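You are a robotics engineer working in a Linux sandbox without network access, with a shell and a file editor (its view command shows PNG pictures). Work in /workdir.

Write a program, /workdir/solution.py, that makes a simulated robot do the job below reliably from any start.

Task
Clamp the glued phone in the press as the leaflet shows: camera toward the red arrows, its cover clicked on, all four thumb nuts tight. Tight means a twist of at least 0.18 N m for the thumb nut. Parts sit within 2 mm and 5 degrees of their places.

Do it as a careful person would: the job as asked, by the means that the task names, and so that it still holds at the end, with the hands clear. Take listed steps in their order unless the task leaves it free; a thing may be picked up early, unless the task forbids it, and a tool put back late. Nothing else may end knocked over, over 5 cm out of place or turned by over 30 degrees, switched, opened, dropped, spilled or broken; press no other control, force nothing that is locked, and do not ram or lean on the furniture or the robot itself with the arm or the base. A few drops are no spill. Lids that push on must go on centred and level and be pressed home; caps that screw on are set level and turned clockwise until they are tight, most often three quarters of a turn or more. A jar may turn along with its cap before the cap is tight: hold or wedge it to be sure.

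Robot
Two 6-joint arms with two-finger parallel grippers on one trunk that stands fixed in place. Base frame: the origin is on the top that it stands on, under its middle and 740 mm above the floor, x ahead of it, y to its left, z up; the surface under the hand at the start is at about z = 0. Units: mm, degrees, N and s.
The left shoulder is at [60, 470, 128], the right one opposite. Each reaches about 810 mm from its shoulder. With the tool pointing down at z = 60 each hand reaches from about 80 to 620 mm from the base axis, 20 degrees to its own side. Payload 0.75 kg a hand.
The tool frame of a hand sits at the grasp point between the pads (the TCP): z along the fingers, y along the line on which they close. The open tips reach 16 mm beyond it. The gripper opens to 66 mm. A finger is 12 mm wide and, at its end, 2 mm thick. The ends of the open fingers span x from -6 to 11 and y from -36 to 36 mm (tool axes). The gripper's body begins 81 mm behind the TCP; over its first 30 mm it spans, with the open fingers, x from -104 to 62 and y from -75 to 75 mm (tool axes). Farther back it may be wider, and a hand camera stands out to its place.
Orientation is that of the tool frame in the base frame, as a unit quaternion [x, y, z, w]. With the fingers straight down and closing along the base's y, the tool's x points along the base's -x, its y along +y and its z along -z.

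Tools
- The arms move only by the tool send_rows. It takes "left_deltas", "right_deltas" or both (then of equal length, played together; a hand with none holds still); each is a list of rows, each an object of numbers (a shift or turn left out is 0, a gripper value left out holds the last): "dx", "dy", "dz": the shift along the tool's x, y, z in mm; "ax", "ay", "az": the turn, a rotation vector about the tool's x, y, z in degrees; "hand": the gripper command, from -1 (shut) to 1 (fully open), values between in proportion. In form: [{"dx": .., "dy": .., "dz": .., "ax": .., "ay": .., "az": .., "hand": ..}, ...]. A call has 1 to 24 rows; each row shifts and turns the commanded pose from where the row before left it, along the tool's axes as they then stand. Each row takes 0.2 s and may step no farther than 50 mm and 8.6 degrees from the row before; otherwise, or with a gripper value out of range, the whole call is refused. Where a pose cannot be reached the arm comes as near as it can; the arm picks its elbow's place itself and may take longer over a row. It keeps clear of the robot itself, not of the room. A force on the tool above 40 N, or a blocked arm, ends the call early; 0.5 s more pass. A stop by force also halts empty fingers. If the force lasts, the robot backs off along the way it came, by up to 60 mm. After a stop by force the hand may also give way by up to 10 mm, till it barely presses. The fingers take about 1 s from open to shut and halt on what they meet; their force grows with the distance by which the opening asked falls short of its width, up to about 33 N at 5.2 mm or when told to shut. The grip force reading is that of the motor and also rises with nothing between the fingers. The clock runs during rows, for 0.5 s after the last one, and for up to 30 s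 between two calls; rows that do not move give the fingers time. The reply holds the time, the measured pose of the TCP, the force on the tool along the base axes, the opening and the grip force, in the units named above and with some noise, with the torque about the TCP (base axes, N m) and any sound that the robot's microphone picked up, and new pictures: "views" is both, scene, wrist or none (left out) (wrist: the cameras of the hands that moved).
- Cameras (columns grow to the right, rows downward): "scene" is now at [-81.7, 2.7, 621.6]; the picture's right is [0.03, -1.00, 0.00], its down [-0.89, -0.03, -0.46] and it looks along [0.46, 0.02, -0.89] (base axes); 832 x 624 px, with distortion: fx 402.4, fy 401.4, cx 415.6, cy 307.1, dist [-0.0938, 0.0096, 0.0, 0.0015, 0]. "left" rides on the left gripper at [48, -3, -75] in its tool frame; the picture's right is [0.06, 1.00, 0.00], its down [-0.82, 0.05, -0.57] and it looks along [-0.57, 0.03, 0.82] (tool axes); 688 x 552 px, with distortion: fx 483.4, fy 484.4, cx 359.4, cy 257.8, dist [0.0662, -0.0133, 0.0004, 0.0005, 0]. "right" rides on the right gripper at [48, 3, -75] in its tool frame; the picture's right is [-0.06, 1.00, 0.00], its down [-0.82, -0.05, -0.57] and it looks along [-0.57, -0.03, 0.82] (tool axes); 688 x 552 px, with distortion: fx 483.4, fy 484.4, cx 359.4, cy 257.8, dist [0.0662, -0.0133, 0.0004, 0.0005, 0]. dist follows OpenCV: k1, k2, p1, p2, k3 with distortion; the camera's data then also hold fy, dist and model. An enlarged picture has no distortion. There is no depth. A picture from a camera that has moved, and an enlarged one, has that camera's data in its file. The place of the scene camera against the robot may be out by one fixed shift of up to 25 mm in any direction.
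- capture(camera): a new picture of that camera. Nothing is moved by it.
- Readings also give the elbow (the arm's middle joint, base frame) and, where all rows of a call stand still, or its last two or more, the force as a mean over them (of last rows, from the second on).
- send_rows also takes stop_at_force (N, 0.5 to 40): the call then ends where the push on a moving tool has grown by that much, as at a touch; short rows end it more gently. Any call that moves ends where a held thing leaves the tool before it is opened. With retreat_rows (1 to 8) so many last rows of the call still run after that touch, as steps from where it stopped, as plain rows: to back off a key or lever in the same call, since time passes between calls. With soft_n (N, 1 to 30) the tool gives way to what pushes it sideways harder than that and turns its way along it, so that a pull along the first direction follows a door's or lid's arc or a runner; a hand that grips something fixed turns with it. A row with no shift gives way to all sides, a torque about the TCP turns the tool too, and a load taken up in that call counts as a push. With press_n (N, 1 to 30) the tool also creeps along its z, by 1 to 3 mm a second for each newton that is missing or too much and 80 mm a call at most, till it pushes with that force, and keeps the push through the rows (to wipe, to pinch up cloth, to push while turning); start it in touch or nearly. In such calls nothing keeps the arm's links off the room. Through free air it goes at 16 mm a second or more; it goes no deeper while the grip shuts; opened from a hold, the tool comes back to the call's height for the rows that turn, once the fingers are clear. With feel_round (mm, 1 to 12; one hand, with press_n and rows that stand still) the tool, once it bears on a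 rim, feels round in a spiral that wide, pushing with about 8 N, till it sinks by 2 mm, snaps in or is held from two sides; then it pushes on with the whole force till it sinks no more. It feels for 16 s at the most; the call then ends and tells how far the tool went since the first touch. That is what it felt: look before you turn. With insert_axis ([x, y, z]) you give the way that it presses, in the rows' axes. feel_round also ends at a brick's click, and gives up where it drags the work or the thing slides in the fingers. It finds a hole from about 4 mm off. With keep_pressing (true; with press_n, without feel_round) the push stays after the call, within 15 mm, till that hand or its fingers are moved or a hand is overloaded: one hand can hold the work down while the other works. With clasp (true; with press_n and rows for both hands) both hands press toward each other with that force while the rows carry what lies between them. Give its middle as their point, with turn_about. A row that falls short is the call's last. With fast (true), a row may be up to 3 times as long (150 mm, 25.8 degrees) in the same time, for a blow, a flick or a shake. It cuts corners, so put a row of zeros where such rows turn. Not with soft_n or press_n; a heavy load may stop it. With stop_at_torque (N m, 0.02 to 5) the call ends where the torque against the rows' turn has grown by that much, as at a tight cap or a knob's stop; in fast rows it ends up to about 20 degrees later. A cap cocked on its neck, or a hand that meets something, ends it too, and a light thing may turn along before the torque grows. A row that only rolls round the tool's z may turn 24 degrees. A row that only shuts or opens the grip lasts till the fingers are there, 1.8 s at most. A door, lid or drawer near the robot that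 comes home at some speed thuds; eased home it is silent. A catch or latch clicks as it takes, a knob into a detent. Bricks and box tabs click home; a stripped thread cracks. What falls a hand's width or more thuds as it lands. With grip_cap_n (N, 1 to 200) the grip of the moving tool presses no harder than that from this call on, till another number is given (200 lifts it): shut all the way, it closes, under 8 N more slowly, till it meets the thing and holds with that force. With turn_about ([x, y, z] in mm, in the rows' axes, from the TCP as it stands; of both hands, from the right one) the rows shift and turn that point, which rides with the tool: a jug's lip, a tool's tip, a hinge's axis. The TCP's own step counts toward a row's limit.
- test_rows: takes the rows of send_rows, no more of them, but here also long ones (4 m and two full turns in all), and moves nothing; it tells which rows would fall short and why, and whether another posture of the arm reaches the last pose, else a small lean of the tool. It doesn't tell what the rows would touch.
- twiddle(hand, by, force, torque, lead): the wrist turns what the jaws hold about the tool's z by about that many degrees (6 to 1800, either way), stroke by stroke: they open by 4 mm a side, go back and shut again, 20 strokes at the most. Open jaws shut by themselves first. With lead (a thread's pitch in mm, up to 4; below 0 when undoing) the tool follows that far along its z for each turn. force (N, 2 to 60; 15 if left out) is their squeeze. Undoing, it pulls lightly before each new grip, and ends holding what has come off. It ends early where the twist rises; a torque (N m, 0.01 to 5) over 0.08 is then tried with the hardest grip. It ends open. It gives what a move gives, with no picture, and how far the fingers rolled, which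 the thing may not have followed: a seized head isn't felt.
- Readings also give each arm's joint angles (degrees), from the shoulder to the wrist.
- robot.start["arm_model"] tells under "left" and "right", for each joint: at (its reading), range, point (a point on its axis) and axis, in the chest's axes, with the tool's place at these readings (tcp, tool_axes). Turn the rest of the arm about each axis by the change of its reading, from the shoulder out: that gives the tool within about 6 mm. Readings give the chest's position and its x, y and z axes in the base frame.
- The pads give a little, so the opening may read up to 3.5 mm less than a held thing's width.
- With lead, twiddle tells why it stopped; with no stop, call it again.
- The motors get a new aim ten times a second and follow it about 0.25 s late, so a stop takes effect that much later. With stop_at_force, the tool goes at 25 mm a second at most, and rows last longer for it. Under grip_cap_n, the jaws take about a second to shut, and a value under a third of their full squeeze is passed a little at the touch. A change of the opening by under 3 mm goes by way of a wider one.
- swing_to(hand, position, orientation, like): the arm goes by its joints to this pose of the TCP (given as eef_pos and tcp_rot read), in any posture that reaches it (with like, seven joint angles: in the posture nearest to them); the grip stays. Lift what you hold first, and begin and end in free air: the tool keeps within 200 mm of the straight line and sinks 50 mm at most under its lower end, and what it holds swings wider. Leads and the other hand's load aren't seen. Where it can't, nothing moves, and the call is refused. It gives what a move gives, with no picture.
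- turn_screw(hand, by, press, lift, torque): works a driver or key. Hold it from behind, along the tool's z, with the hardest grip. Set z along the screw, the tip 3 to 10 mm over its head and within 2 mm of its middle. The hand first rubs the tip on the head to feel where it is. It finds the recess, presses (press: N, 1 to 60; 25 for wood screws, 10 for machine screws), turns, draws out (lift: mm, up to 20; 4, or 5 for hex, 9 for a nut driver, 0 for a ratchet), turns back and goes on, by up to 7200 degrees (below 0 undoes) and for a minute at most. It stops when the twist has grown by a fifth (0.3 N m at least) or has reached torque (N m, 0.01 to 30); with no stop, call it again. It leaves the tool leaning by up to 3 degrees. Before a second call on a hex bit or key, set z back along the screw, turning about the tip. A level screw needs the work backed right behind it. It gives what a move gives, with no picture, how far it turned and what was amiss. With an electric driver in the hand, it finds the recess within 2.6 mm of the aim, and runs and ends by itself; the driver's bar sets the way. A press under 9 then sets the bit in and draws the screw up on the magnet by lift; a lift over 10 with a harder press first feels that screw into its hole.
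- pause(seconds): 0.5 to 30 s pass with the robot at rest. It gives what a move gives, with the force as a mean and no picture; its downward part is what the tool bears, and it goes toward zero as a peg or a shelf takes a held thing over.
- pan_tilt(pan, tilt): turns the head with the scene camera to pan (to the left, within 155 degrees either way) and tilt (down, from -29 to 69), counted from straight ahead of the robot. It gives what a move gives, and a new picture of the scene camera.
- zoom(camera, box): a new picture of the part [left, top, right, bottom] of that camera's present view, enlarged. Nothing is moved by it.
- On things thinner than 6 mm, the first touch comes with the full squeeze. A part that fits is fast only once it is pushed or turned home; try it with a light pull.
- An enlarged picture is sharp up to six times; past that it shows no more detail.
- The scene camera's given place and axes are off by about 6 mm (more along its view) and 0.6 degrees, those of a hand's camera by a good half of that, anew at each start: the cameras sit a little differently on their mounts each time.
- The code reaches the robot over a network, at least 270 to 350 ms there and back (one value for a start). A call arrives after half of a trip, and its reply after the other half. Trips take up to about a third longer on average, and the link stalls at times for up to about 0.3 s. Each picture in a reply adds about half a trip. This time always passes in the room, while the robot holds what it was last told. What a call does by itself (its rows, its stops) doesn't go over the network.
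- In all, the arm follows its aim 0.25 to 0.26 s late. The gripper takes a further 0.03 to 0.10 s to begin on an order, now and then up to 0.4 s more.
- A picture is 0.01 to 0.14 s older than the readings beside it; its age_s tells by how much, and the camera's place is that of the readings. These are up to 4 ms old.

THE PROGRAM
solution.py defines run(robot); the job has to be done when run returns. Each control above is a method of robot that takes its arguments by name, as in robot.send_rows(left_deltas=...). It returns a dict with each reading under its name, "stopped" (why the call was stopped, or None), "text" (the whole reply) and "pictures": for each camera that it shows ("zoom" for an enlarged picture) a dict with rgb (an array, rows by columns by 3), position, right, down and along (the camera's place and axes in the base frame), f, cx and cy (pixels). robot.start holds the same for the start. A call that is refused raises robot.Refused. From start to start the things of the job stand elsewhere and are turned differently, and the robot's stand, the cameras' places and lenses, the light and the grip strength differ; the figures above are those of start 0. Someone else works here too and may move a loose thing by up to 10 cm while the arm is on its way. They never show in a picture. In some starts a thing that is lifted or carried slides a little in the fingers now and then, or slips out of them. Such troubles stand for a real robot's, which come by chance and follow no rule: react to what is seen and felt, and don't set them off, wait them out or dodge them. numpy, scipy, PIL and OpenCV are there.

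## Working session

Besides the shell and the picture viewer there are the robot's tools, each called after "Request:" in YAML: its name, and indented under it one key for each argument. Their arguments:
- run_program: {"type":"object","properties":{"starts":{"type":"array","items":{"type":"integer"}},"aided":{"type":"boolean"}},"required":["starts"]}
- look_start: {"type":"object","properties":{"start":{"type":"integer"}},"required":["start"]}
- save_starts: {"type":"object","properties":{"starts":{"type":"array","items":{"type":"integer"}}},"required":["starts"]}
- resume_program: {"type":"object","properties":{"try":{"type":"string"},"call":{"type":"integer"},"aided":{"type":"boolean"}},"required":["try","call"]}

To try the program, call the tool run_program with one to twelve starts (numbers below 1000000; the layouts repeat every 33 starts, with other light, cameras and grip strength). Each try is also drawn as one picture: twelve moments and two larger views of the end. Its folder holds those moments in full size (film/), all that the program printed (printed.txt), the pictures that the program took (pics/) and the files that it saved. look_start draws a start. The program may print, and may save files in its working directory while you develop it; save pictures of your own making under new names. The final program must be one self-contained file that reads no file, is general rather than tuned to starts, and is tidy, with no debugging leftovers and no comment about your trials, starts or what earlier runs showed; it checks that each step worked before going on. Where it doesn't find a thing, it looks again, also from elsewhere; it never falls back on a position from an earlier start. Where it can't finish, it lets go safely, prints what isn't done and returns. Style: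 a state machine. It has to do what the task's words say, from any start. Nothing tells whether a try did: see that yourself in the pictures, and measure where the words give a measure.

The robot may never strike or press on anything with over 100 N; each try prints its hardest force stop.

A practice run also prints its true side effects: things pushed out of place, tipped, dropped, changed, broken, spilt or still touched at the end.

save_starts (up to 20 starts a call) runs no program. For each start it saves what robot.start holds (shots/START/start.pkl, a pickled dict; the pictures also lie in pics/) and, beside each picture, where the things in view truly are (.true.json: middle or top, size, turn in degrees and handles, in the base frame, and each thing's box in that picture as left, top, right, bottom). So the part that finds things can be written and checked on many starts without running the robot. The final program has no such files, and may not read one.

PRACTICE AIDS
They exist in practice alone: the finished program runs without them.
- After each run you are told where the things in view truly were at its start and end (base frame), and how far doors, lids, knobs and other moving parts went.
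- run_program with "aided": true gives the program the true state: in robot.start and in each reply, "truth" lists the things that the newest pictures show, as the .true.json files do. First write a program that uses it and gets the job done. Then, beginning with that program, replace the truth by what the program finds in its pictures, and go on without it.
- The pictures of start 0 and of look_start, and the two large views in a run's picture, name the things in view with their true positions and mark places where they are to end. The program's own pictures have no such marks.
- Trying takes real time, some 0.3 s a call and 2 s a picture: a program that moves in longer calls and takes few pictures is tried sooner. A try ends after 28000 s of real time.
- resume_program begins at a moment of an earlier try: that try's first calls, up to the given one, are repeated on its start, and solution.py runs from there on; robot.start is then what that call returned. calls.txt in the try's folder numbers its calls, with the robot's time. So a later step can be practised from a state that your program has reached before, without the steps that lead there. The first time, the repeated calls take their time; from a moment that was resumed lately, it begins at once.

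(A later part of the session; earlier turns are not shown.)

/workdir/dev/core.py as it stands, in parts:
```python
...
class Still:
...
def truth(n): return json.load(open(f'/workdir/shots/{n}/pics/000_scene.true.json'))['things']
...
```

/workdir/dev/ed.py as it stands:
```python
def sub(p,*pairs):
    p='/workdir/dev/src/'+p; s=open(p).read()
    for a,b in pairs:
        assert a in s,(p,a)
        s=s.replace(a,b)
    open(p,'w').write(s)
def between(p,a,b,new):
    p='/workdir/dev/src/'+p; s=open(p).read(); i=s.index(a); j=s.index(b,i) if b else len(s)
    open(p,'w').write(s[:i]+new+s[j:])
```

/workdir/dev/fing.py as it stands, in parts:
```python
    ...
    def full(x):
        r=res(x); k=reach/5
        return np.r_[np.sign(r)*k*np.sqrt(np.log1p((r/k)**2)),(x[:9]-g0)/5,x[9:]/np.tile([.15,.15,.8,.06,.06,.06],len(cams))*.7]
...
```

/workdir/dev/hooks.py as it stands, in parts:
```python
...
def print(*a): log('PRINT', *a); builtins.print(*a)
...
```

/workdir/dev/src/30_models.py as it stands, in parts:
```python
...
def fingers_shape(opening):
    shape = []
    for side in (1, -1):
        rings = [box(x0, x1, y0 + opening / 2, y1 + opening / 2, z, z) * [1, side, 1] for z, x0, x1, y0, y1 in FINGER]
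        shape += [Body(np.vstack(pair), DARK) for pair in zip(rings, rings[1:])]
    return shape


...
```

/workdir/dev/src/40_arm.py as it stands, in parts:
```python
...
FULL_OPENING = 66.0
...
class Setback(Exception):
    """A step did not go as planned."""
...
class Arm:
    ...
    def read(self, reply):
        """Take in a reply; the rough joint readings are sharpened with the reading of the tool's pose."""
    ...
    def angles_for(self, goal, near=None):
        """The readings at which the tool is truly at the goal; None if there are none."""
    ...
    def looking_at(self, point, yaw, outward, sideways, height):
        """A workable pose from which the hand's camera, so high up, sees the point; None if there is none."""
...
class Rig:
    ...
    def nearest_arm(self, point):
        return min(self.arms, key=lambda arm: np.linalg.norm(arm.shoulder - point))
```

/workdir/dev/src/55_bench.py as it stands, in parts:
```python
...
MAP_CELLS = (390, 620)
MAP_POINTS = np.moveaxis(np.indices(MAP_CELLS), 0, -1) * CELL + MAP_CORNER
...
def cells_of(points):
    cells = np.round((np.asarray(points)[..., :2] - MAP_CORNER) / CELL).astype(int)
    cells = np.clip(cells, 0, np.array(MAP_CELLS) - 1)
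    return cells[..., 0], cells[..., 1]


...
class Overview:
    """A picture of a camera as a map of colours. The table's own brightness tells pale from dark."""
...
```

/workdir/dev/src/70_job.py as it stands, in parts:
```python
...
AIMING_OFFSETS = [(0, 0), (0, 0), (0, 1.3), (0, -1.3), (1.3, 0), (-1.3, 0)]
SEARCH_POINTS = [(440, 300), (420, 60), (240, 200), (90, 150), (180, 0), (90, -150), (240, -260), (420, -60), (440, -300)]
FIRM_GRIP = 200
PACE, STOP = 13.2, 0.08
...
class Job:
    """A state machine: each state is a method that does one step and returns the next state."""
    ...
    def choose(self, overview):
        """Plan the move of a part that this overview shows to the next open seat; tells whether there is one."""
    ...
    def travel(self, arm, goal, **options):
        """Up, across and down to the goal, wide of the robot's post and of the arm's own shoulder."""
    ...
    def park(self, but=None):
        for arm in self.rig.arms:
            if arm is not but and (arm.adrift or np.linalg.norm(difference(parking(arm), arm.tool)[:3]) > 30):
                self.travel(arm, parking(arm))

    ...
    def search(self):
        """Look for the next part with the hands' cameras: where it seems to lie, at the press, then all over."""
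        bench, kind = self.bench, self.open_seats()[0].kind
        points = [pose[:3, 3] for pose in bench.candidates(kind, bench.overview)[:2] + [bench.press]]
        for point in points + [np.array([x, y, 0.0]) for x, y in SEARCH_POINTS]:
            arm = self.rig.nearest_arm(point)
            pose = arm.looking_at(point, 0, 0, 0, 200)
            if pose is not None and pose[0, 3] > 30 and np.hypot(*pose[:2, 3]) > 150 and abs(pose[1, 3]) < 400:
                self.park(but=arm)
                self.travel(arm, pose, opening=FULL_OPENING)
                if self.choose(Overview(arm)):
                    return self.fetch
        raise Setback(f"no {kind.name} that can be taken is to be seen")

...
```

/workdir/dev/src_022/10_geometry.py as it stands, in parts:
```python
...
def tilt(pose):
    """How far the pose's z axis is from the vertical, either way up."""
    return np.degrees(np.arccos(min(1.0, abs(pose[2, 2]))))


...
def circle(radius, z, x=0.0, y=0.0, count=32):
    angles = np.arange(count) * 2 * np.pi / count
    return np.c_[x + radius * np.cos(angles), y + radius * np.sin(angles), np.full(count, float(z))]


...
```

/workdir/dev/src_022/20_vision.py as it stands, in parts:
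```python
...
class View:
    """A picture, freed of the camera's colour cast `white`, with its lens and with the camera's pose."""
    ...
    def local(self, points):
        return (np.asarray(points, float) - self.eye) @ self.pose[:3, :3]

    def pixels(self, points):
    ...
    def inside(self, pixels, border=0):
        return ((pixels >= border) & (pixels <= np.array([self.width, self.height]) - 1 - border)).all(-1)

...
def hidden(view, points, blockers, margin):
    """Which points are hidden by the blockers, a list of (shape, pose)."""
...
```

```bash
cd /workdir && cat dev/src/20_vision.py dev/src/30_models.py; cat tmp/t31.py
```

```text
# ---------------------------------------------------------------------------
# Vision: fitting the outlines of known shapes to the edges in a picture
# ---------------------------------------------------------------------------

BRIGHT = np.array([1, 1, 1]) / 3
DARK = -BRIGHT
RED = np.array([1, -0.5, -0.5])


class View:
    """A picture, freed of the camera's colour cast `white`, with its lens and with the camera's pose."""

    def __init__(self, picture, pose, white=1.0):
        self.rgb = (np.asarray(picture["rgb"]) / white).astype(np.float32)
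        self.height, self.width = self.rgb.shape[:2]
        self.pose, self.blurs = pose, {}
        self.focal = np.array([picture["f"], picture.get("fy", picture["f"])], float)
        self.centre = np.array([picture["cx"], picture["cy"]], float)
        self.lens = np.array(picture.get("dist", [0] * 5), float)

    @staticmethod
    def given_pose(picture):
        return framed([picture["right"], picture["down"], picture["along"]], picture["position"])

    @property
    def eye(self):
        return self.pose[:3, 3]

    def local(self, points):
        return (np.asarray(points, float) - self.eye) @ self.pose[:3, :3]

    def pixels(self, points):
        local = self.local(points)
        depth = np.maximum(local[..., 2], 1)
        x, y = local[..., 0] / depth, local[..., 1] / depth
        k1, k2, p1, p2, k3 = self.lens
        r2 = np.minimum(x * x + y * y, 2.5)
        gain = 1 + r2 * (k1 + r2 * (k2 + r2 * k3))
        bent = np.stack([x * gain + 2 * p1 * x * y + p2 * (r2 + 2 * x * x),
                         y * gain + p1 * (r2 + 2 * y * y) + 2 * p2 * x * y], -1)
        return bent * self.focal + self.centre

    def pixels_per_mm(self, point):
        return self.focal[0] / max(self.local(point)[2], 1)

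    def inside(self, pixels, border=0):
        return ((pixels >= border) & (pixels <= np.array([self.width, self.height]) - 1 - border)).all(-1)

    def sample(self, pixels, image=None):
        pixels = np.asarray(pixels, np.float32)
        return cv2.remap(self.rgb if image is None else image, pixels[..., 0], pixels[..., 1],
                         cv2.INTER_LINEAR, borderMode=cv2.BORDER_REPLICATE)

    def colours_at(self, points):
        return self.sample(self.pixels(points)[None])[0]

    def blurred(self, sigma):
        if sigma not in self.blurs:
            self.blurs[sigma] = cv2.GaussianBlur(self.rgb, (0, 0), sigma)
        return self.blurs[sigma]

    def box_round(self, points):
        """The box in the picture, 4 to 3 and at most a sixfold enlargement, that holds these points."""
        pixels = self.pixels(points)
        low, high = pixels.min(0), pixels.max(0)
        full = np.array([self.width, self.height], float)
        half = full * np.clip(((high - low) / full).max(), 1 / 6, 0.9) / 2
        middle = np.clip((low + high) / 2, half, full - half)
        return [int(round(v)) for v in (*(middle - half), *(middle + half))]


class Body:
    """A convex solid, or a flat patch that is seen from the side `facing`.

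    `tint` weighs the colours so that the inside of its outline is the brighter side (None: any contrast).
    The outline lower than `above` is left out, and the true one may be off by `roughness`.
    """

    def __init__(self, points, tint=None, facing=None, above=-np.inf, roughness=0.2):
        self.points = np.asarray(points, float)
        self.tint, self.facing, self.above, self.roughness = tint, facing, above, roughness
        self.planes = None if facing is not None else np.unique(ConvexHull(self.points).equations.round(5), axis=0)
        self.middle = (self.points.min(0) + self.points.max(0)) / 2
        self.radius = np.linalg.norm(self.points - self.middle, axis=1).max()

    def moved(self, pose):
        facing = None if self.facing is None else pose[:3, :3] @ self.facing
        return Body(carry(pose, self.points), self.tint, facing, self.above, self.roughness)

    def hides(self, eye, rays, lengths, margin):
        """Which of these rays from the eye pass through the body, grown by the margin, before their ends."""
        result = np.zeros(len(rays), bool)
        if self.planes is None:
            return result
        toward = self.middle - eye
        near = toward @ toward - (rays @ toward) ** 2 < (self.radius + 2 * margin) ** 2
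        if near.any():
            slope = rays[near] @ self.planes[:, :3].T + 1e-9
            crossing = (margin - self.planes[:, :3] @ eye - self.planes[:, 3]) / slope
            enters = np.where(slope < 0, crossing, 0).max(1)
            leaves = np.where(slope > 0, crossing, np.inf).min(1)
            result[near] = (enters < leaves) & (enters < lengths[near] - 4 * margin - 0.5)
        return result

    def outline(self, view, pose, spacing):
        """Points along the silhouette, and a step onward from each, in the body's own frame."""
        local = view.local(carry(pose, self.points))
        flat = local[:, :2] / np.maximum(local[:, 2:], 1) * view.focal
        first = cv2.convexHull(flat.astype(np.float32), returnPoints=False)[:, 0]
        second = np.roll(first, -1)
        lengths = np.linalg.norm(flat[second] - flat[first], axis=1)
        ends = np.cumsum(lengths)
        count = int(np.clip(ends[-1] / spacing, 10, 160))
        along = (np.arange(count) + 0.5) * ends[-1] / count
        side = np.searchsorted(ends, along)
        left = ends[side] - along
        edges = (self.points[second] - self.points[first])[side]
        points = self.points[second][side] - edges * (left / lengths[side])[:, None]
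        corner = (lengths[side] > 12) & (np.minimum(left, lengths[side] - left) < 2)
        keep = ~corner & (points[:, 2] >= self.above)
        return points[keep], edges[keep] * 0.01


class Outline:
    """The visible silhouette points of a shape (a list of bodies) at some pose."""

    def __init__(self, view, shape, pose, blockers=(), spacing=5):
        eye = carry(inverse(pose), view.eye)
        margin = 2.5 / view.pixels_per_mm(pose[:3, 3])
        parts = [(np.zeros((0, 3)), np.zeros((0, 3)), np.zeros((0, 4)))]
        for body in shape:
            if body.facing is not None and (eye - body.points[0]) @ body.facing <= 0:
                continue
            points, steps = body.outline(view, pose, spacing)
            places, others = carry(pose, points), [other for other in shape if other is not body]
            seen = view.inside(view.pixels(places), 4) & ~hidden(view, places, [(others, pose)], margin)
            tint = np.zeros(3) if body.tint is None else body.tint
            parts.append((points[seen], steps[seen], np.tile([*tint, body.roughness], (seen.sum(), 1))))
        points, steps, traits = (np.vstack(column) for column in zip(*parts))
        seen = ~hidden(view, carry(pose, points), blockers, margin + 0.7)
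        self.points, self.tints, self.roughness = points[seen], traits[seen, :3], traits[seen, 3]
        self.pixels = view.pixels(carry(pose, self.points))
        along = view.pixels(carry(pose, self.points + steps[seen])) - self.pixels
        along /= np.linalg.norm(along, axis=1, keepdims=True) + 1e-12
        self.along, self.normals = along, np.c_[along[:, 1], -along[:, 0]]

    def contrast(self, step):
        """Edge strength from the colour step (inside less outside) at each point."""
        tinted = np.einsum("n...c,nc->n...", step, self.tints)
        plain = np.sqrt((step * step).mean(-1))
        return np.where(self.tints.any(1).reshape((-1,) + (1,) * (plain.ndim - 1)), tinted, plain)

    def best_shift(self, view, radius):
        """The shift in the picture, within the radius, that lays the outline on the most contrast."""
        stride = max(1.5, radius / 14)
        grid = np.arange(-radius, radius + 0.01, stride)
        shifts = np.stack(np.meshgrid(grid, grid), -1).reshape(-1, 2)
        image = view.blurred(round(0.8 * stride, 1))
        places, across = self.pixels[:, None] + shifts, self.normals[:, None] * stride
        step = view.sample(places - across, image) - view.sample(places + across, image)
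        score = np.clip(self.contrast(step), -25, 25).sum(0)
        return shifts[np.argmax(score * (1 - 0.15 * (shifts ** 2).sum(1) / radius ** 2))]

    def nearest_edges(self, view, reach):
        """How far out along its normal each point's edge lies, and how strong that is."""
        offsets = np.arange(-reach - 2, reach + 2.01, 0.5)
        places = self.pixels[:, None] + self.normals[:, None] * offsets[:, None]
        profile = sum(view.sample(places + self.along[:, None] * side) for side in (-1.3, 0, 1.3)) / 3
        strength = self.contrast(profile[:, :-4] - profile[:, 4:])
        profile = 255 * (profile / 255) ** 1.5
        slope = cv2.GaussianBlur(self.contrast(profile[:, :-4] - profile[:, 4:]), (5, 1), 1.0)
        offsets = offsets[3:-3]
        peaks = (slope[:, 1:-1] >= slope[:, :-2]) & (slope[:, 1:-1] > slope[:, 2:])
        strength = np.where(peaks, strength[:, 1:-1], 0)
        best = np.argmax(np.sqrt(np.maximum(strength, 0)) * np.exp(-0.4 * (offsets / reach) ** 2), 1)
        rows = np.arange(len(best))
        before, peak, after = slope[rows, best], slope[rows, best + 1], slope[rows, best + 2]
        fraction = np.clip((before - after) / np.minimum(before - 2 * peak + after, -1e-6), -1, 1)
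        return offsets[best] + 0.25 * fraction, strength[rows, best]


def hidden(view, points, blockers, margin):
    """Which points are hidden by the blockers, a list of (shape, pose)."""
    result = np.zeros(len(points), bool)
    for shape, pose in blockers:
        back = inverse(pose)
        eye = carry(back, view.eye)
        rays = carry(back, points) - eye
        lengths = np.linalg.norm(rays, axis=1)
        rays /= lengths[:, None]
        for body in shape:
            result |= body.hides(eye, rays, lengths, margin)
    return result


def fit(view, shape, guess, spread, blockers=(), search=0.0, slack=1.5):
    """The shape's pose that fits the picture, and the share of its outline that lies on edges.

    `spread` says how far the guess may be out (three shifts, three turns, base axes), `search`
    how many mm to look around for the shape, `slack` how many mm its outline may then still be off.
    """
    spread = np.asarray(spread, float) + 1e-3
    scale = view.pixels_per_mm(guess[:3, 3])
    pose = guess

    def rates(points):
        places = carry(pose, points)
        base = view.pixels(places)
        by_shift = np.stack([view.pixels(places + 0.1 * axis) - base for axis in np.eye(3)], -1) / 0.1
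        by_turn = np.cross((places - pose[:3, 3])[:, None], by_shift) * np.pi / 180
        return np.concatenate([by_shift, by_turn], -1)

    if search:
        outline = Outline(view, shape, pose, blockers, 8)
        if len(outline.points) < 8:
            return guess, 0.0
        rate = rates(outline.points).mean(0) * spread
        move = rate.T @ np.linalg.solve(rate @ rate.T, outline.best_shift(view, search * scale))
        pose = nudged(pose, move * spread)
    reach = max(slack * scale, 3.0)
    for reach in [*np.geomspace(reach, 3, 2 + int(np.log(reach / 3) / 0.5)), 3]:
        outline = Outline(view, shape, pose, blockers)
        if len(outline.points) < 8:
            return guess, 0.0
        play = np.maximum(1.2, outline.roughness * scale)
        offsets, strength = outline.nearest_edges(view, max(reach, 1.5 * play.max()))
        edges = outline.pixels + outline.normals * offsets[:, None]
        trust = np.clip((strength - 5) / 10, 0, 1) / ((play / 3) ** 2 * max(1, len(edges) / 40))
        rate = np.einsum("nk,nkj->nj", outline.normals, rates(outline.points))
        for softness in (0.6, 0.3, 0.2, 0.2):
            misses = ((edges - view.pixels(carry(pose, outline.points))) * outline.normals).sum(1)
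            weights = trust / (1 + (misses / np.maximum(softness * reach, 0.6 * play)) ** 2)
            matrix = rate.T @ (rate * weights[:, None]) + np.diag(spread ** -2)
            pull = rate.T @ (weights * misses) + difference(guess, pose) / spread ** 2
            pose = nudged(pose, np.linalg.solve(matrix, pull))
    return pose, float(np.mean((np.abs(misses) < play) & (strength > 8)))


def best_fit(view, shape, guess, spread, blockers=(), search=5.0):
    """The best of several fits, each of which starts more freely than the one before."""
    best = guess, 0.0
    for wide, slack, turns in ((0, 1, 0), (search, 1, 0), (0, 1.5, 1), (search, 2.5, 1)):
        pose = fit(view, shape, guess, np.multiply(spread, [1, 1, 1] + [turns] * 3), blockers, wide, slack)[0]
        pose, share = fit(view, shape, pose, spread, blockers, slack=0.6)
        if share > best[1] + 0.04:
            best = pose, share
        if best[1] > 0.9:
            break
    return best
# ---------------------------------------------------------------------------
# The things of the job, and the hand
# ---------------------------------------------------------------------------

UP = np.array([0.0, 0.0, 1.0])
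MAT_TOP = 6.0
PLATE_TOP = 16.0
STUDS = [(-35.0, 48.0), (35.0, -48.0), (35.0, 48.0), (-35.0, -48.0)]
STUD_HEIGHT = 51.0
GUIDE_HEIGHT = 11.0


def press_shape():
    """The press, from the middle of its plate's top; its red arrows point along x."""
    def block(x0, x1, y0, y1):
        top = GUIDE_HEIGHT
        return np.vstack([box(x0, x1, y0, y1, 0, top - 2), box(x0 + 2, x1 - 2, y0 + 2, y1 - 2, top, top)])

    shape = [Body(box(-79, 79, -65.1, 65.1, -10, 0), BRIGHT, above=-0.01)]
    for side in (1, -1):
        shape.append(Body([[77, 50 * side, 0], [60, 59 * side, 0], [60, 41 * side, 0]], RED, UP))
        shape.append(Body(block(62.5, 68.5, -16, 16) * [side, 1, 1], RED if side > 0 else DARK))
        shape += [Body(block(45, 55, 30, 36) * [end, side, 1], DARK) for end in (1, -1)]
    for x, y in STUDS:
        shape.append(Body(np.vstack([circle(3, 0, x, y, 16), circle(3, STUD_HEIGHT - 1.5, x, y, 16),
                                     circle(1.9, STUD_HEIGHT, x, y, 16)])))
    return shape


PRESS = press_shape()

# The mat, from the middle of its top, and the pegs that stand on it.
MAT = [Body(oblong(292, 599.2, 12, 0), np.array([0.5, -1.5, 1.0]), UP)]
PEGS = [circle(2.5, height, x, -108 - 52 * place) for x, height in ((-109, 9), (-57, 5)) for place in range(4)]
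LEAFLET_LEAN = 27.0


class Kind:
    """A kind of part. Its frame lies in its middle, with x along its length or z along its hole.

    `colour` gives its hue, how far that may be out, and its least and greatest saturation.
    `marks` are outlines on its top; `token` is a spot whose brightness tells its two ends apart.
    It may lie on a `riser` of that height. The fingertips hold it `grip` above its underside,
    and so far `off_centre` that the hand's camera sees its marks. A round one may stand on a narrower `hub`.
    """

    def __init__(self, name, size, colour, corner=None, marks=(), token=None, roughness=0.2, riser=0, grip=1.5,
                 off_centre=0, hub=None):
        self.name, self.colour, self.token, self.riser = name, colour, token, riser
        self.grip, self.off_centre = grip, off_centre
        self.round, self.pale = corner is None, colour[1] == 180
        self.length, self.width, self.height = size
        self.top, self.drop = self.height / 2, max(0, 1 - grip)
        face = circle(self.width / 2, self.top) if self.round else oblong(self.length, self.width, corner, self.top)
        back = face - UP * (self.height - (0 if hub is None else hub[1]))
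        self.corners = np.vstack([face, back])
        self.shape = [Body(self.corners, roughness=roughness), Body(face, facing=UP, roughness=roughness)]
        self.details = [Body(points + [0, 0, self.top], tint, UP) for points, tint in marks]
        if hub is not None:
            foot = circle(hub[0] / 2, -self.top)
            self.corners = np.vstack([self.corners, foot])
            self.shape.append(Body(back, facing=-UP, roughness=roughness))
            self.details.append(Body(np.vstack([foot, foot + UP * hub[1]])))
            self.details += [Body(points - [0, 0, self.top], tint, -UP) for points, tint in marks]
        self.shape += self.details


PALE = (0, 180, 0, 0.27)
GREEN_PAD = Kind("green pad", (124, 59, 6), (139, 9, 0.55, 1), 7.2, riser=8)
PHONE = Kind("phone", (124, 59, 8), (0, 180, 0, 0.45), 7.8, token=((43, -8.5, 3), 1), riser=8,
             marks=[(oblong(116.9, 51.9, 4.5, -1.1), DARK), (box(34, 52, -21, 4, -1, -1), BRIGHT)])
COVER = Kind("cover", (120, 55, 1), PALE, 6.2, [(circle(4.6, 0, 53, 16), DARK)], token=((53, 16, 0.5), -1), riser=8,
             grip=-3.5)
ORANGE_PAD = Kind("orange pad", (98, 54, 10), (21, 8, 0.65, 1), 5.1)
BAR = Kind("bar", (119.8, 22, 9.8), (214, 14, 0.38, 1), 0.5, [(circle(3.7, 0, x), None) for x in (48, -48)],
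           grip=5.5, off_centre=20)
SLEEVE = Kind("sleeve", (14, 14, 24.8), PALE, marks=[(circle(3.5, 0), None)], grip=12)
RING = Kind("ring", (18.9, 18.9, 7.9), (1, 12, 0.4, 1), marks=[(circle(3.5, 0), None)])
HUB = 16, 4
NUT = Kind("nut", (25.1, 25.1, 14), (45, 17, 0.3, 0.92), marks=[(circle(3.4, 0), None)], roughness=0.6, grip=2, hub=HUB)


class Seat:
    """Where a part belongs, in the press's frame.

    The part is still free of the press `entry` above its seat, and is let go `rest` above it.
    It counts as in if it is then within `play` sideways and no corner is more than `proud` too high.
    """

    def __init__(self, kind, x, y, floor, clear, yaw=0, rest=0, play=2.0, proud=1.8):
        self.kind, self.pose = kind, shift(x, y, floor + kind.top) @ turn(z=yaw)
        self.entry, self.rest, self.play, self.proud = clear - floor, rest, play, proud


def leaflet_steps():
    """The seats in the leaflet's order, step by step."""
    return [[Seat(GREEN_PAD, 0, 0, 0, GUIDE_HEIGHT)],
            [Seat(PHONE, 0, 0, 6, GUIDE_HEIGHT)],
            [Seat(COVER, 0, 0, 14, 14)],
            [Seat(ORANGE_PAD, 0, 0, 14, 14, play=1.2)],
            [Seat(SLEEVE, x, y, 0, STUD_HEIGHT) for x, y in STUDS],
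            [Seat(BAR, x, 0, 25, STUD_HEIGHT, yaw=90, rest=3, play=3, proud=3) for x in (35, -35)],
            [Seat(RING, x, y, 35, STUD_HEIGHT) for x, y in STUDS],
            [Seat(NUT, x, y, 43, STUD_HEIGHT, rest=6, play=1.5, proud=5) for x, y in STUDS]]


# Sections through a finger in the tool's frame: z, x from and to, y from and to (counted from its pad).
FINGER = [(16, -1.75, 8.24, -0.14, 1.45), (-10, -10.9, 13.5, 1.0, 12.8), (-60, -30, 26, 2.0, 34)]
TIP = np.array([3.0, 0.0, 16.0])


def fingers_shape(opening):
    shape = []
    for side in (1, -1):
        rings = [box(x0, x1, y0 + opening / 2, y1 + opening / 2, z, z) * [1, side, 1] for z, x0, x1, y0, y1 in FINGER]
        shape += [Body(np.vstack(pair), DARK) for pair in zip(rings, rings[1:])]
    return shape


def finger_points(opening):
    """Points on the skin of both fingers."""
    sections = np.array(FINGER)[::-1]
    points = []
    for z in (16, 12, 7, 0, -10, -22, -35, -48):
        x0, x1, y0, y1 = (np.interp(z, sections[:, 0], column) for column in sections[:, 1:].T)
        points += [(x, side * (y + opening / 2), z) for x, y, side in product(np.linspace(x0, x1, 4), (y0, y1), (1, -1))]
    return np.array(points)


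def hand_points():
    """Points on the skin of the gripper's rail, of its two camera housings and of the wrist."""
    blocks = [(-36, 32, -75, 75, -115, -81), (-104, -36, -24, 24, -125, -81), (32, 62, -15, 15, -100, -68),
              (-36, 36, -36, 36, -235, -115)]
    return np.array([(x, y, z) for x0, x1, y0, y1, z0, z1 in blocks for x in np.linspace(x0, x1, 5)
                     for y in np.linspace(y0, y1, 5) for z in np.linspace(z0, z1, 3)])


HAND = hand_points()
exec(open('/workdir/dev/core.py').read())
job=Job(Still(0)); rig=job.rig; print(rig.arms[0].chain.ends, rig.arms[0].chain.links(rig.arms[0].angles)[1])
cover=np.zeros(MAP_CELLS,np.uint8); P=np.dstack([MAP_POINTS,np.full(MAP_CELLS,10.)])
for x,y in SEARCH_POINTS:
    p=np.array([x,y,0.]); arm=rig.nearest_arm(p); pose=arm.looking_at(p,0,0,0,200)
    ok=pose is not None and pose[0,3]>30 and np.hypot(*pose[:2,3])>150 and abs(pose[1,3])<400
    print(x,y,arm.side,None if pose is None else (pose[:3,3],tilt(pose).round()),ok)
    if ok:
        v=View(rig.robot.start['pictures'][arm.side],pose@arm.mount); u=v.pixels(P); m=v.inside(u,20)&(v.local(P)[...,2]>50)&(np.linalg.norm(v.local(P),axis=-1)<420)
        h=hidden(v,P[m],[(fingers_shape(66),pose)],1); mm=m.copy(); mm[m]=~h; cover+=mm
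im=cv2.applyColorMap(np.minimum(cover*60,255).astype(np.uint8),cv2.COLORMAP_VIRIDIS)
for n in range(33):
    for t in truth(n): c=cells_of(t['centre']); cv2.circle(im,(int(c[1]),int(c[0])),2,(0,0,255),-1)
cv2.imwrite('tmp/a.png',im[::-1,::-1])
```

```bash
cd /workdir && cat > tmp/e1.py <<'EOF'
exec(open('dev/ed.py').read())
between('70_job.py','''        for point in points + [np.array([x, y, 0.0]) for x, y in SEARCH_POINTS]:''','''        raise Setback(f"no {kind.name} that can be taken''',
'''        for point in points + [np.array([x, y, 0.0]) for x, y in SEARCH_POINTS]:
            for arm, pose in islice(self.rig.viewpoints(point), 1):
                self.park(but=arm)
                self.travel(arm, pose, opening=FULL_OPENING)
                if self.choose(Overview(arm)):
                    return self.fetch
''')
sub('40_arm.py',('''        return min(self.arms, key=lambda arm: np.linalg.norm(arm.shoulder - point))
''','''        return min(self.arms, key=lambda arm: np.linalg.norm(arm.shoulder - point))

    def viewpoints(self, point):
        """Arms, each with a pose in the clear from which its camera sees this point."""
        arms = sorted(self.arms, key=lambda arm: np.linalg.norm(arm.shoulder - point))
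        for arm, yaw in product(arms, (0, 60, -60, 120, -120)):
            pose = arm.looking_at(point, yaw, 0, 0, 200)
            if pose is not None and pose[0, 3] > 30 and np.hypot(*pose[:2, 3]) > 150 and abs(pose[1, 3]) < 400:
                yield arm, pose
'''))
EOF
cat dev/ed.py; python3 tmp/e1.py; sed -n '/def search/,/def fetch/p' dev/src/70_job.py
cat > tmp/t31.py <<'EOF'
exec(open('/workdir/dev/core.py').read())
job=Job(Still(0)); rig=job.rig
cover=np.zeros(MAP_CELLS,np.uint8); P=np.dstack([MAP_POINTS,np.full(MAP_CELLS,10.)])
for x,y in SEARCH_POINTS:
    p=np.array([x,y,0.]); got=next(rig.viewpoints(p),None)
    print(x,y,None if got is None else (got[0].side,got[1][:3,3].round(),tilt(got[1]).round(),got[0].angles_for(got[1]).round()))
    if got:
        arm,pose=got
        v=View(rig.robot.start['pictures'][arm.side],pose@arm.mount); u=v.pixels(P); m=v.inside(u,20)&(v.local(P)[...,2]>50)&(np.linalg.norm(v.local(P),axis=-1)<420)
        h=hidden(v,P[m],[(fingers_shape(66),pose)],1); mm=m.copy(); mm[m]=~h; cover+=mm
im=cv2.applyColorMap(np.minimum(cover*60,255).astype(np.uint8),cv2.COLORMAP_VIRIDIS)
for n in range(33):
    for t in truth(n): c=cells_of(t['centre']); cv2.circle(im,(int(c[1]),int(c[0])),2,(0,0,255),-1)
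cv2.imwrite('tmp/a.png',im[::-1,::-1])
EOF
python3 tmp/t31.py
```

```text
def sub(p,*pairs):
    p='/workdir/dev/src/'+p; s=open(p).read()
    for a,b in pairs:
        assert a in s,(p,a)
        s=s.replace(a,b)
    open(p,'w').write(s)
def between(p,a,b,new):
    p='/workdir/dev/src/'+p; s=open(p).read(); i=s.index(a); j=s.index(b,i) if b else len(s)
    open(p,'w').write(s[:i]+new+s[j:])
    def search(self):
        """Look for the next part with the hands' cameras: where it seems to lie, at the press, then all over."""
        bench, kind = self.bench, self.open_seats()[0].kind
        points = [pose[:3, 3] for pose in bench.candidates(kind, bench.overview)[:2] + [bench.press]]
        for point in points + [np.array([x, y, 0.0]) for x, y in SEARCH_POINTS]:
            for arm, pose in islice(self.rig.viewpoints(point), 1):
                self.park(but=arm)
                self.travel(arm, pose, opening=FULL_OPENING)
                if self.choose(Overview(arm)):
                    return self.fetch
        raise Setback(f"no {kind.name} that can be taken is to be seen")

    def fetch(self):
440 300 ('left', array([369.00, 336.00, 200.00]), np.float64(0.0), array([ 23.00,  -4.00, 100.00,  -0.00,  84.00,  -1.00]))
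420 60 ('left', array([371.00, 122.00, 200.00]), np.float64(0.0), array([48.00, 22.00, 65.00, -0.00, 93.00, -0.00]))
240 200 ('left', array([161.00, 199.00, 200.00]), np.float64(0.0), array([ 70.00, -13.00, 109.00,   0.00,  84.00,  73.00]))
90 150 ('left', array([156.00, 193.00, 200.00]), np.float64(0.0), array([ 71.00, -12.00, 109.00,  -0.00,  83.00, -74.00]))
180 0 ('left', array([164.00,  77.00, 200.00]), np.float64(0.0), array([75.00,  9.00, 84.00, -0.00, 87.00, -1.00]))
90 -150 ('right', array([ 155.00, -194.00,  200.00]), np.float64(0.0), array([ 71.00, -12.00, 109.00,  -0.00,  84.00, -74.00]))
240 -260 ('right', array([ 317.00, -272.00,  200.00]), np.float64(0.0), array([  38.00,   -6.00,  103.00,   -0.00,   84.00, -132.00]))
420 -60 ('right', array([ 370.00, -120.00,  200.00]), np.float64(0.0), array([48.00, 22.00, 65.00,  0.00, 93.00, -0.00]))
440 -300 ('right', array([ 369.00, -334.00,  200.00]), np.float64(0.0), array([ 24.00,  -4.00, 100.00,   0.00,  84.00,  -0.00]))
```

View /workdir/tmp/a.png

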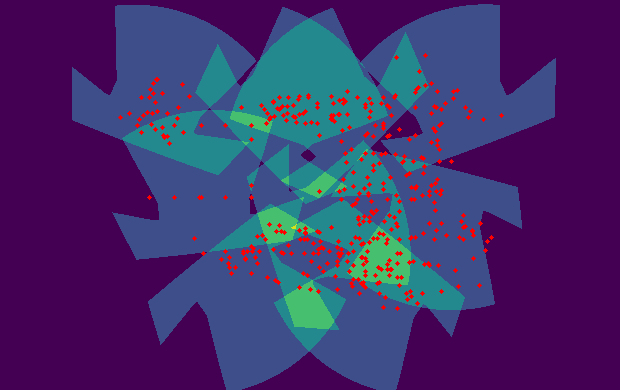

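```bash
cd /workdir && cat > tmp/e1.py <<'EOF'
exec(open('dev/ed.py').read())
sub('70_job.py',('''SEARCH_POINTS = [(440, 300), (420, 60), (240, 200), (90, 150), (180, 0), (90, -150), (240, -260), (420, -60), (440, -300)]''',
'''SEARCH_POINTS = [(440, 300), (420, 60), (240, 200), (90, 150), (180, 0),
                 (90, -150), (240, -260), (370, -170), (440, -300), (420, -60)]'''))
EOF
python3 tmp/e1.py; cat dev/core.py; cat tmp/t12.py; cat tmp/t24.py; cat dev/hooks.py dev/wrap.py; ls dev tmp | head -120
```

```text
import glob,pickle,json,sys,os,time
_src=sorted(glob.glob('/workdir/dev/src/*.py'))
for _f in _src: exec(compile(open(_f).read(),_f,'exec'))
np.set_printoptions(precision=2,suppress=True,floatmode='fixed',linewidth=200)
class Still:
    class Refused(Exception): pass
    def __init__(s,n): s.start=pickle.load(open(f'/workdir/shots/{n}/start.pkl','rb'))
def truth(n): return json.load(open(f'/workdir/shots/{n}/pics/000_scene.true.json'))['things']
def calls(run):
    """recorded calls of a run: list of (n,name,kw,reply); pictures get 'file'"""
    f=open(f'{run}/calls.pkl','rb'); out=[]
    try:
        while True: out.append(pickle.load(f))
    except Exception: pass
    files=sorted(glob.glob(f'{run}/pics/*.png'),key=lambda p:int(os.path.basename(p).split('_')[0]))
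    for n,name,kw,r in out:
        if isinstance(r,dict):
            for c,p in r.get('pictures',{}).items():
                g=next((x for x in files if x.endswith(f'_{c}.png')),None); p['file']=g
                if g: files.remove(g)
    return out
def load(r):
    return dict(r,pictures={c:dict(p,rgb=cv2.imread(p['file'])[...,::-1]) for c,p in r.get('pictures',{}).items()})
class End(BaseException): pass
class Replay:
    class Refused(Exception): pass
    def __init__(s,run,stop=10**9): s.C=calls(run); s.start=load(s.C[0][3]); s.i=1; s.stop=stop
    def __getattr__(s,name):
        def call(**kw):
            if s.i>=len(s.C) or s.C[s.i][0]>s.stop: raise End()
            n,nm,k,r=s.C[s.i]; s.i+=1; s.n=n
            if nm!=name: print('replay differs at',n,nm,name); raise End()
            if isinstance(r,str): raise s.Refused(r)
            return load(r)
        return call
def montage(ims,cols,w,path):
    ims=[cv2.imread(i) if isinstance(i,str) else i for i in ims]; h=int(w*.76)
    ims=[cv2.resize(i,(w,h),interpolation=cv2.INTER_AREA) for i in ims]
    while len(ims)%cols: ims.append(ims[0]*0)
    cv2.imwrite(path,np.vstack([np.hstack(ims[i:i+cols]) for i in range(0,len(ims),cols)]),[1,88])
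def tiles(run):
    c=pickle.load(open(f'{run}/cal.pkl','rb')); C=calls(run); k=max(i for i,e in enumerate(C) if e[1]=='capture' and e[2]['camera']=='scene')
    return c,View(load(C[k][3])['pictures']['scene'],c['scene']),[View(load(e[3])['pictures']['zoom'],c['scene']) for e in C[k+1:] if e[1]=='zoom' and e[2]['camera']=='scene']
def ortho(views,x0,x1,y0,y1,z,res):
    g=np.dstack([*np.meshgrid(np.arange(x1,x0,-res),np.arange(y1,y0,-res),indexing='ij')]); g=np.dstack([g,np.full(g.shape[:2],z)])
    im=np.zeros(g.shape,np.float32)
    for v in views:
        u=v.pixels(g); m=v.inside(u,2); im[m]=v.sample(u)[m]
    return np.ascontiguousarray(im[...,::-1]).astype(np.uint8)
def M(cal): return np.array([cal.equations(*e)[0] for e in cal.sightings])*cal.SIGHT_SPREAD
def views(run):
    out=[]
    for t,d,a,b in pickle.load(open(f'{run}/views.pkl','rb')):
        v=View.__new__(View); v.__dict__.update(d); v.blurs={}; v.rgb=v.rgb.astype(np.float32); out.append((t,v,a,b))
    return out
def bgr(v,label=''):
    im=np.ascontiguousarray(v.rgb[...,::-1]).astype(np.uint8); cv2.putText(im,label,(4,20),0,.7,(0,255,255),2); return im
_w=open('/workdir/dev/wrap.py').read(); exec(_w[_w.index('def overlay'):_w.index('def _shown')])
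KINDS={'green press pad':GREEN_PAD,'glued phone':PHONE,'white phone cover':COVER,'orange press pad':ORANGE_PAD,'press bar':BAR,'stop sleeve':SLEEVE,'buffer ring':RING,'thumb nut':NUT}
def tpose(t):
    k=KINDS[t['name']]; return k,shift(*t['centre'])@turn(z=0 if k.round else t['yaw']+(0 if k is BAR else 90))
def truetiles(st,run='runs/009_start%d'):
    c,s,T=tiles(run%st); ph=[t for t in truth(st%33) if t['name']=='glued phone'][0]['centre']
    P=shift(310,ph[1]-142,16); W=P@inverse(c['press'])
    for v in [s]+T: v.pose=W@v.pose
    return P,s,T
class TileRig(Rig):
    """scene camera emulated from stored tiles"""
    def __init__(s,st,run='runs/009_start%d'):
        Rig.__init__(s,Still(st%33)); s.P,s.scene,s.T=truetiles(st,run)
    def look(s,points=None):
        if points is None: return s.scene
        l,t,r,b=s.scene.box_round(points); k=832/(r-l); mid=points.mean(0)
        v=View(dict(rgb=np.zeros((624,832,3)),f=s.scene.focal[0]*k,cx=0,cy=0),s.scene.pose); v.centre=np.array([416,312])-v.pixels(mid)
        d=np.dstack([(np.moveaxis(np.indices((624,832)),0,-1)[...,::-1]-v.centre)/v.focal,np.ones((624,832))]); X=carry(v.pose,d*500); best=np.full((624,832),9.)
        for w in [s.scene]+s.T:
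            if w is not s.scene and np.abs(w.pixels(mid)-[416,312]).max()>1100: continue
            u=w.pixels(X); m=np.abs((u-[416,312])/[414,310]).max(-1); m=np.where(m<1,m,10) if w is not s.scene else m*0+5
            k=m<best; v.rgb[k]=w.sample(u)[k]; best[k]=m[k]
        return v
class ShotRig(Rig):
    """scene camera replayed from an x3 run"""
    def __init__(s,st,run='runs/011_start%d'):
        Rig.__init__(s,Still(st%33)); V=views(run%st); s.scene=V[0][1]; s.P=V[0][3]; s.Z=[(a,v) for t,v,a,b in V if t=='z']
        w=colour_cast(s.scene,s.P)
        for t,v,a,b in V: v.rgb/=w
    def look(s,points=None):
        if points is None: return s.scene
        m=points.mean(0); w=np.ptp(s.scene.pixels(points),axis=0).max()
        v=min(s.Z,key=lambda z:np.linalg.norm((z[0]-m)[:2]))[1]; [z[1].blurs.clear() for z in s.Z]; return v
def pic(run,n):
    """file of the first picture taken at or after call n"""
    return next(p['file'] for e in calls('/workdir/runs/'+run) if e[0]>=n and isinstance(e[3],dict) for p in e[3].get('pictures',{}).values())
def state(run,n):
    """the last pickled job at or before call n"""
    ks=sorted(int(os.path.basename(f)[:-4]) for f in glob.glob(f'/workdir/runs/{run}/states/*.pkl')); k=max(x for x in ks if x<=n)
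    class U(pickle.Unpickler):
        def persistent_load(s,k): return None if k=='robot' else globals()[k]
    return U(open(f'/workdir/runs/{run}/states/{k}.pkl','rb')).load()[0]
def wrist_views(run,first,last):
    """(call, job, arm, view) for the wrist pictures in this range of calls; the job as last pickled"""
    for n,name,kw,r in calls('/workdir/runs/'+run):
        if n<first-6 or n>last or not isinstance(r,dict): continue
        if 'left_eef_pos' in r and name not in('capture','zoom'): rd=r
        if n>=first and name=='capture' and kw['camera']!='scene':
            job=state(run,n); arm=job.rig.arms[kw['camera']=='right']; arm.read(rd); p=load(r)['pictures'][arm.side]
            yield n,job,arm,View(p,arm.tool@arm.mount)
exec(open('/workdir/dev/core.py').read())
for st in map(int,sys.argv[1:]):
    rig=ShotRig(st); t0=time.time(); b=Bench(rig,rig.P); T=truth(st%33); line=f'{st} press y {rig.P[1,3]}'
    for step in leaflet_steps():
        k=step[0].kind; got=[]
        for t in T:
            if KINDS[t['name']] is not k: continue
            G=tpose(t)[1]
            if t['tilt']>2: G=b.examine(k,G,b.overview)
            got.append(G)
        got.sort(key=lambda p:-p[1,3]); seats=sorted(step,key=lambda s:-s.pose[1,3])
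        line+=f'\n  {k.name}:'
        for G,s in zip(got,seats):
            t1=time.time(); m=plan(b,G,s)
            if m is None: line+=f' NONE{G[:2,3].round()}'; continue
            tool=m.source@m.grasp
            line+=f' {m.arm.side[0]}{"" if m.seat else "R"+str(m.target[:2,3].astype(int))} c{m.cost:.1f} l{tilt(m.grasp):.0f}'+(f' t{tilt(G):.0f}' if tilt(G)>1 else '')+(f' ({time.time()-t1:.0f}s)' if time.time()-t1>1.5 else '')+';'
        for s in step: b.seated[s]=s.pose
        b.survey()
    print(line.replace('\n',''),flush=True); del rig,b
exec(open('/workdir/dev/core.py').read())
n=int(sys.argv[1])
job=state('021_start5',n); st=Still(5).start
class Fake:
    class Refused(Exception): pass
    start=st; turned=0; k=0
    def reply(s,mom=0.05,stopped=None):
        r=dict(stopped=stopped,text='')
        for a in job.rig.arms:
            q=a.angles
            if a is s.arm: q=np.clip(q,a.aims+a.lag_up,a.aims+a.lag_down*a.lag_scale(q))
            P=a.chain.forward(q)
            r[a.side+'_eef_pos']=P[:3,3]; r[a.side+'_tcp_rot']=Rotation.from_matrix(P[:3,:3]).as_quat(); r[a.side+'_joint angles']=np.insert(q,2,0); r[a.side+'_gripper_width']=s.w; r[a.side+'_moment']=[0,0,mom]
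        return r
    w=36
    def send_rows(s,**k):
        s.k+=1
        side='left' if 'left_deltas' in k else 'right'; s.arm=job.rig.arms[side=='right']; rows=k[side+'_deltas']
        for r in rows:
            if 'hand' in r: s.w=max(24,33*(r['hand']+1))
            if s.w<25: s.turned+=r.get('az',0)
        return s.reply(0.05+max(0,s.turned-2100)*0.02 if s.w<25 else 0.05)
    def swing_to(s,**k): return s.reply()
f=Fake(); job.rig.robot=f
job.nuts=cycle(job.steps[-1]); job.tight=set(); job.proven=set(); job.bench.failures=[]
Job.look_closely=lambda s: (s.travel(s.move.arm, s.move.target @ s.move.grasp @ shift(z=-LOOK_BACK - s.move.seat.entry), opening=36), s.bench.press@s.bench.seated[s.move.seat] if f.turned<1000 else s.move.target)[1]
for i in range(9):
    if i<4: f.turned=0
    else: f.turned=2110
    f.k=0; job.tighten(); print(i,f.turned,f.k,len(job.tight),len(job.proven),job.left_to_do())
import pickle; pickle.dumps(job.nuts.__class__([1,2]))
m=move_in_place(job.bench,job.pad_seat); print(m.arm.side,m.yaw)

import io, glob
_G = globals()
class _P(pickle.Pickler):
    def persistent_id(s, o):
        if isinstance(o, Recorder): return 'robot'
        if isinstance(o, type) and _G.get(o.__name__) is o and o.__module__ == Job.__module__: return o.__name__
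        if isinstance(o, Kind): return next(k for k, v in _G.items() if v is o)
def _load(path, robot):
    u = pickle.Unpickler(open(path, 'rb')); u.persistent_load = lambda k: robot if k == 'robot' else _G[k]
    return u.load()
def print(*a): log('PRINT', *a); builtins.print(*a)
_NAMES = {'green pad': 'green press pad', 'phone': 'glued phone', 'cover': 'white phone cover', 'orange pad': 'orange press pad', 'bar': 'press bar', 'sleeve': 'stop sleeve', 'ring': 'buffer ring', 'nut': 'thumb nut'}
def _truth(kind, near):
    T = Dev.truth
    if not T: return ''
    T = T['things'] if isinstance(T, dict) else T
    c = [t for t in T if t['name'] == _NAMES[kind.name]]
    if not c: return ''
    t = min(c, key=lambda t: np.linalg.norm(np.array(t['centre']) - near[:3, 3]))
    return f"TRUE {t['centre']} yaw {t.get('yaw')} tilt {t.get('tilt')}"
def _state(name):
    f = getattr(Job, name)
    def g(s):
        m = s.move; Dev.job = s
        log('==', name, '' if m is None else f'{m.kind.name} {m.arm.side} from {m.source[:3,3]} t{tilt(m.source):.0f} to {m.target[:3,3]} lean {tilt(m.grasp):.0f} cost {m.cost:.1f} {"seat" if m.seat else "relay"}')
        if Dev.dir:
            os.makedirs('states', exist_ok=True)
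            if s.rig.scene is not None: s.rig.scene.blurs = {}
            b = io.BytesIO(); _P(b).dump((s, name, getattr(s.rig.robot, 'start'))); import gzip
            open(f'states/{Dev.n}.pkl', 'wb').write(b.getvalue()) if name in SAVE else None
        return f(s)
    g.__name__ = name; setattr(Job, name, g)
SAVE = ('survey', 'click', 'tighten', 'recover', 'finish', 'insert')
for _n in ('calibrate', 'survey', 'search', 'fetch', 'set_down', 'insert', 'lay_on', 'check', 'click', 'straighten', 'tighten', 'recover', 'finish', 'give_up'):
    if hasattr(Job, _n): _state(_n)
def _spy(cls, name, say):
    f = getattr(cls, name)
    def g(s, *a, **k):
        r = f(s, *a, **k); log('  ', name, say(s, r, *a, **k)); return r
    setattr(cls, name, g)
def _tip(arm): return carry(inverse(Dev.job.bench.press) @ arm.tool, [0, 0, 16])
_spy(Bench, 'strayed', lambda s, r, x, v: f'{r} {difference(s.seated[x], x.pose)[[0, 1, 5]]} {_truth(x.kind, s.press @ x.pose)} {_truth(PHONE, s.press)}')
_spy(Arm, 'edge', lambda s, r, goal, point, **k: f'{s.miss(goal, point)} tilt {difference(goal, s.tool)[3:5]} {k}')
_spy(Arm, 'set_opening', lambda s, r, o, **k: f'{o} -> {s.opening}')
_spy(Job, 'look_in_hand', lambda s, r, v: f'{r} {difference(s.held, inverse(s.move.grasp))} w {s.move.arm.opening} est {(s.move.arm.tool @ s.held)[:3,3]} {_truth(s.move.kind, s.move.arm.tool @ s.held)}')
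_spy(Job, 'lower', lambda s, r, *a: f'{r} at {(inverse(s.bench.press) @ s.move.arm.tool @ s.held)[:3,3]}')
_spy(Job, 'sight_seat', lambda s, r: f'off {difference(r, s.move.target)} part in seat {difference(s.move.arm.tool @ s.held, r)}')
_spy(Arm, 'settle', lambda s, r, *a, **k: f'{s.miss(*a[:2])}')
_spy(Bench, 'inspect', lambda s, r, x, *a: f'{x.kind.name} {difference(s.seated[x], x.pose)[[0, 1, 2, 5]] if x in s.seated else "NOT SEATED"} {_truth(x.kind, s.press @ x.pose)} press {s.press[:2, 3]} {heading(s.press):.2f}')
_spy(Arm, 'roll_to', lambda s, r, *a, **k: f'{a[0]:.0f} at {s.rolled:.0f} twist {r} w {s.opening} tip-in-press {_tip(s)} {_truth(NUT, s.tool)}')
_spy(Job, 'sits', lambda s, r: f'{r}')
_spy(Calibration, 'calibrate', lambda s, r, arm: f'{s.press[:3,3]} {heading(s.press):.2f} n {len(s.sightings)} rms {np.sqrt((M(s)**2).mean(0))}')
_fresh = _run
def _run(robot):
    if robot.start['time_s'] < 0.5: return _fresh(robot)
    run_, n = open('/workdir/dev/resume.txt').read().split()
    job, name, start = _load(f'/workdir/runs/{run_}/states/{n}.pkl', robot)
    robot.start = start; Dev.n = int(n)
    if 'resumed' in _G: return resumed(job, name)
    job.run(getattr(job, name))


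# ======== dev only ========
import pickle, os, sys, time, traceback, builtins
np.set_printoptions(precision=2, suppress=True, floatmode='fixed', linewidth=200)
class Dev:
    n = 0; t = 0.0; out = None; rec = None; truth = None; k = 0; dir = '.'
def log(*a):
    builtins.print(f'[{Dev.n} {Dev.t:.0f}s]', *a, file=Dev.out or sys.stdout, flush=True)
class Recorder:
    def __init__(s, robot):
        s._r = robot; s.start = robot.start; s.Refused = robot.Refused
        s._keep('start', {}, robot.start)
    def _keep(s, name, kw, r):
        if Dev.rec is None: return
        q = dict(r) if isinstance(r, dict) else r
        if isinstance(r, dict) and r.get('pictures'):
            q['pictures'] = {c: {k: v for k, v in p.items() if k != 'rgb'} for c, p in r['pictures'].items()}
        pickle.dump((Dev.n, name, kw, q), Dev.rec); Dev.rec.flush()
    def __getattr__(s, name):
        f = getattr(s._r, name)
        def call(**kw):
            try: r = f(**kw)
            except s.Refused as e:
                log('REFUSED', name, e); s._keep(name, kw, 'refused: ' + str(e)); raise
            Dev.n += 1; Dev.t = r.get('time_s', Dev.t)
            if r.get('truth'): Dev.truth = r['truth']
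            if r.get('stopped'): log('STOPPED', name, r['stopped'])
            for line in r.get('text', '').split('\n'):
                if any(w in line for w in ('sound', 'heard', 'click', 'thud', 'crack')): log('SOUND', line)
            s._keep(name, kw, r)
            return r
        return call
def overlay(view, shape, pose, blockers=(), guess=None, label=''):
    im = np.ascontiguousarray(view.rgb[..., ::-1].clip(0, 255)).astype(np.uint8)
    o = Outline(view, shape, pose, blockers)
    if guess is not None:
        for u in Outline(view, shape, guess, blockers, 12).pixels: cv2.circle(im, tuple(int(x * 16) for x in u), 12, (255, 128, 0), -1, cv2.LINE_AA, 4)
    if len(o.pixels):
        d, g = o.nearest_edges(view, 3)
        for u, a, b in zip(o.pixels, d, g):
            cv2.circle(im, tuple(int(x * 16) for x in u), 14, (0, 255, 0) if abs(a) < 1.2 and b > 8 else (255, 0, 255), -1, cv2.LINE_AA, 4)
    cv2.putText(im, label, (4, 16 if len(label) > 30 else 40), 0, .55 if len(label) > 30 else 1.4, (0, 255, 255), 1 if len(label) > 30 else 3, cv2.LINE_AA)
    return im
def _shown(f):
    def g(view, shape, guess, spread, blockers=(), *a, **k):
        pose, share = f(view, shape, guess, spread, blockers, *a, **k)
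        who = sys._getframe(1).f_code.co_name
        if Dev.dir and who not in ('examine', 'sight', 'best_fit'):
            Dev.k += 1
            os.makedirs(Dev.dir + '/dbg', exist_ok=True)
            cv2.imwrite(f'{Dev.dir}/dbg/{Dev.n:04d}_{Dev.k}_{who}.jpg', overlay(view, shape, pose, blockers, guess, f'{Dev.n} {who} {share:.2f} d={difference(pose, guess)}'), [1, 80])
            log('     fit', who, f'{share:.2f}', difference(pose, guess))
        return pose, share
    return g
fit = _shown(fit); best_fit = _shown(best_fit)
_run = run
def run(robot):
    Dev.out = open('log.txt', 'w'); Dev.rec = open('calls.pkl', 'wb')
    t = time.process_time()
    try: _run(Recorder(robot))
    except Exception:
        log(traceback.format_exc()); builtins.print(traceback.format_exc()[-600:])
    log('cpu', round(time.process_time() - t))
def M(cal): return np.array([cal.equations(*e)[0] for e in cal.sightings])*cal.SIGHT_SPREAD
dev:
a1.py
ba.py
ba2.py
build.py
cal.py
cases.py
core.py
e1.py
e2.py
e3.py
e4.py
e5.py
ed.py
fing.py
hooks.py
kin.py
lg.sh
lib0.py
lib1.py
nuts.py
plot.py
resume.txt
src
src_020
src_021
src_022
vis0.py
wrap.py
x1.py
x2.py
x3.py
x4.py
x5.py
x6.py
xs.py

tmp:
R.npy
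a.jpg
a.png
b.jpg
b.png
ba.pkl
cal_020_start0.pkl
cal_020_start5.pkl
e1.py
m.jpg
m.py
m0.jpg
m12.jpg
m18.jpg
m24.jpg
m30.jpg
m6.jpg
nutviews.pkl
o1.txt
o2.txt
prof
s1.py
t1.py
t10.py
t11.py
t12.py
t13.py
t14.py
t15.py
t16.py
t17.py
t18.py
t19.py
t2.py
t20.py
t21.py
t22.py
t23.py
t24.py
t25.py
t26.py
t27.py
t28.py
t29.py
t3.py
t30.py
t31.py
t4.py
t5.py
t6.py
t7.py
t8.py
t9.py
v1.py
v2.py
v3.py
v4.py
```

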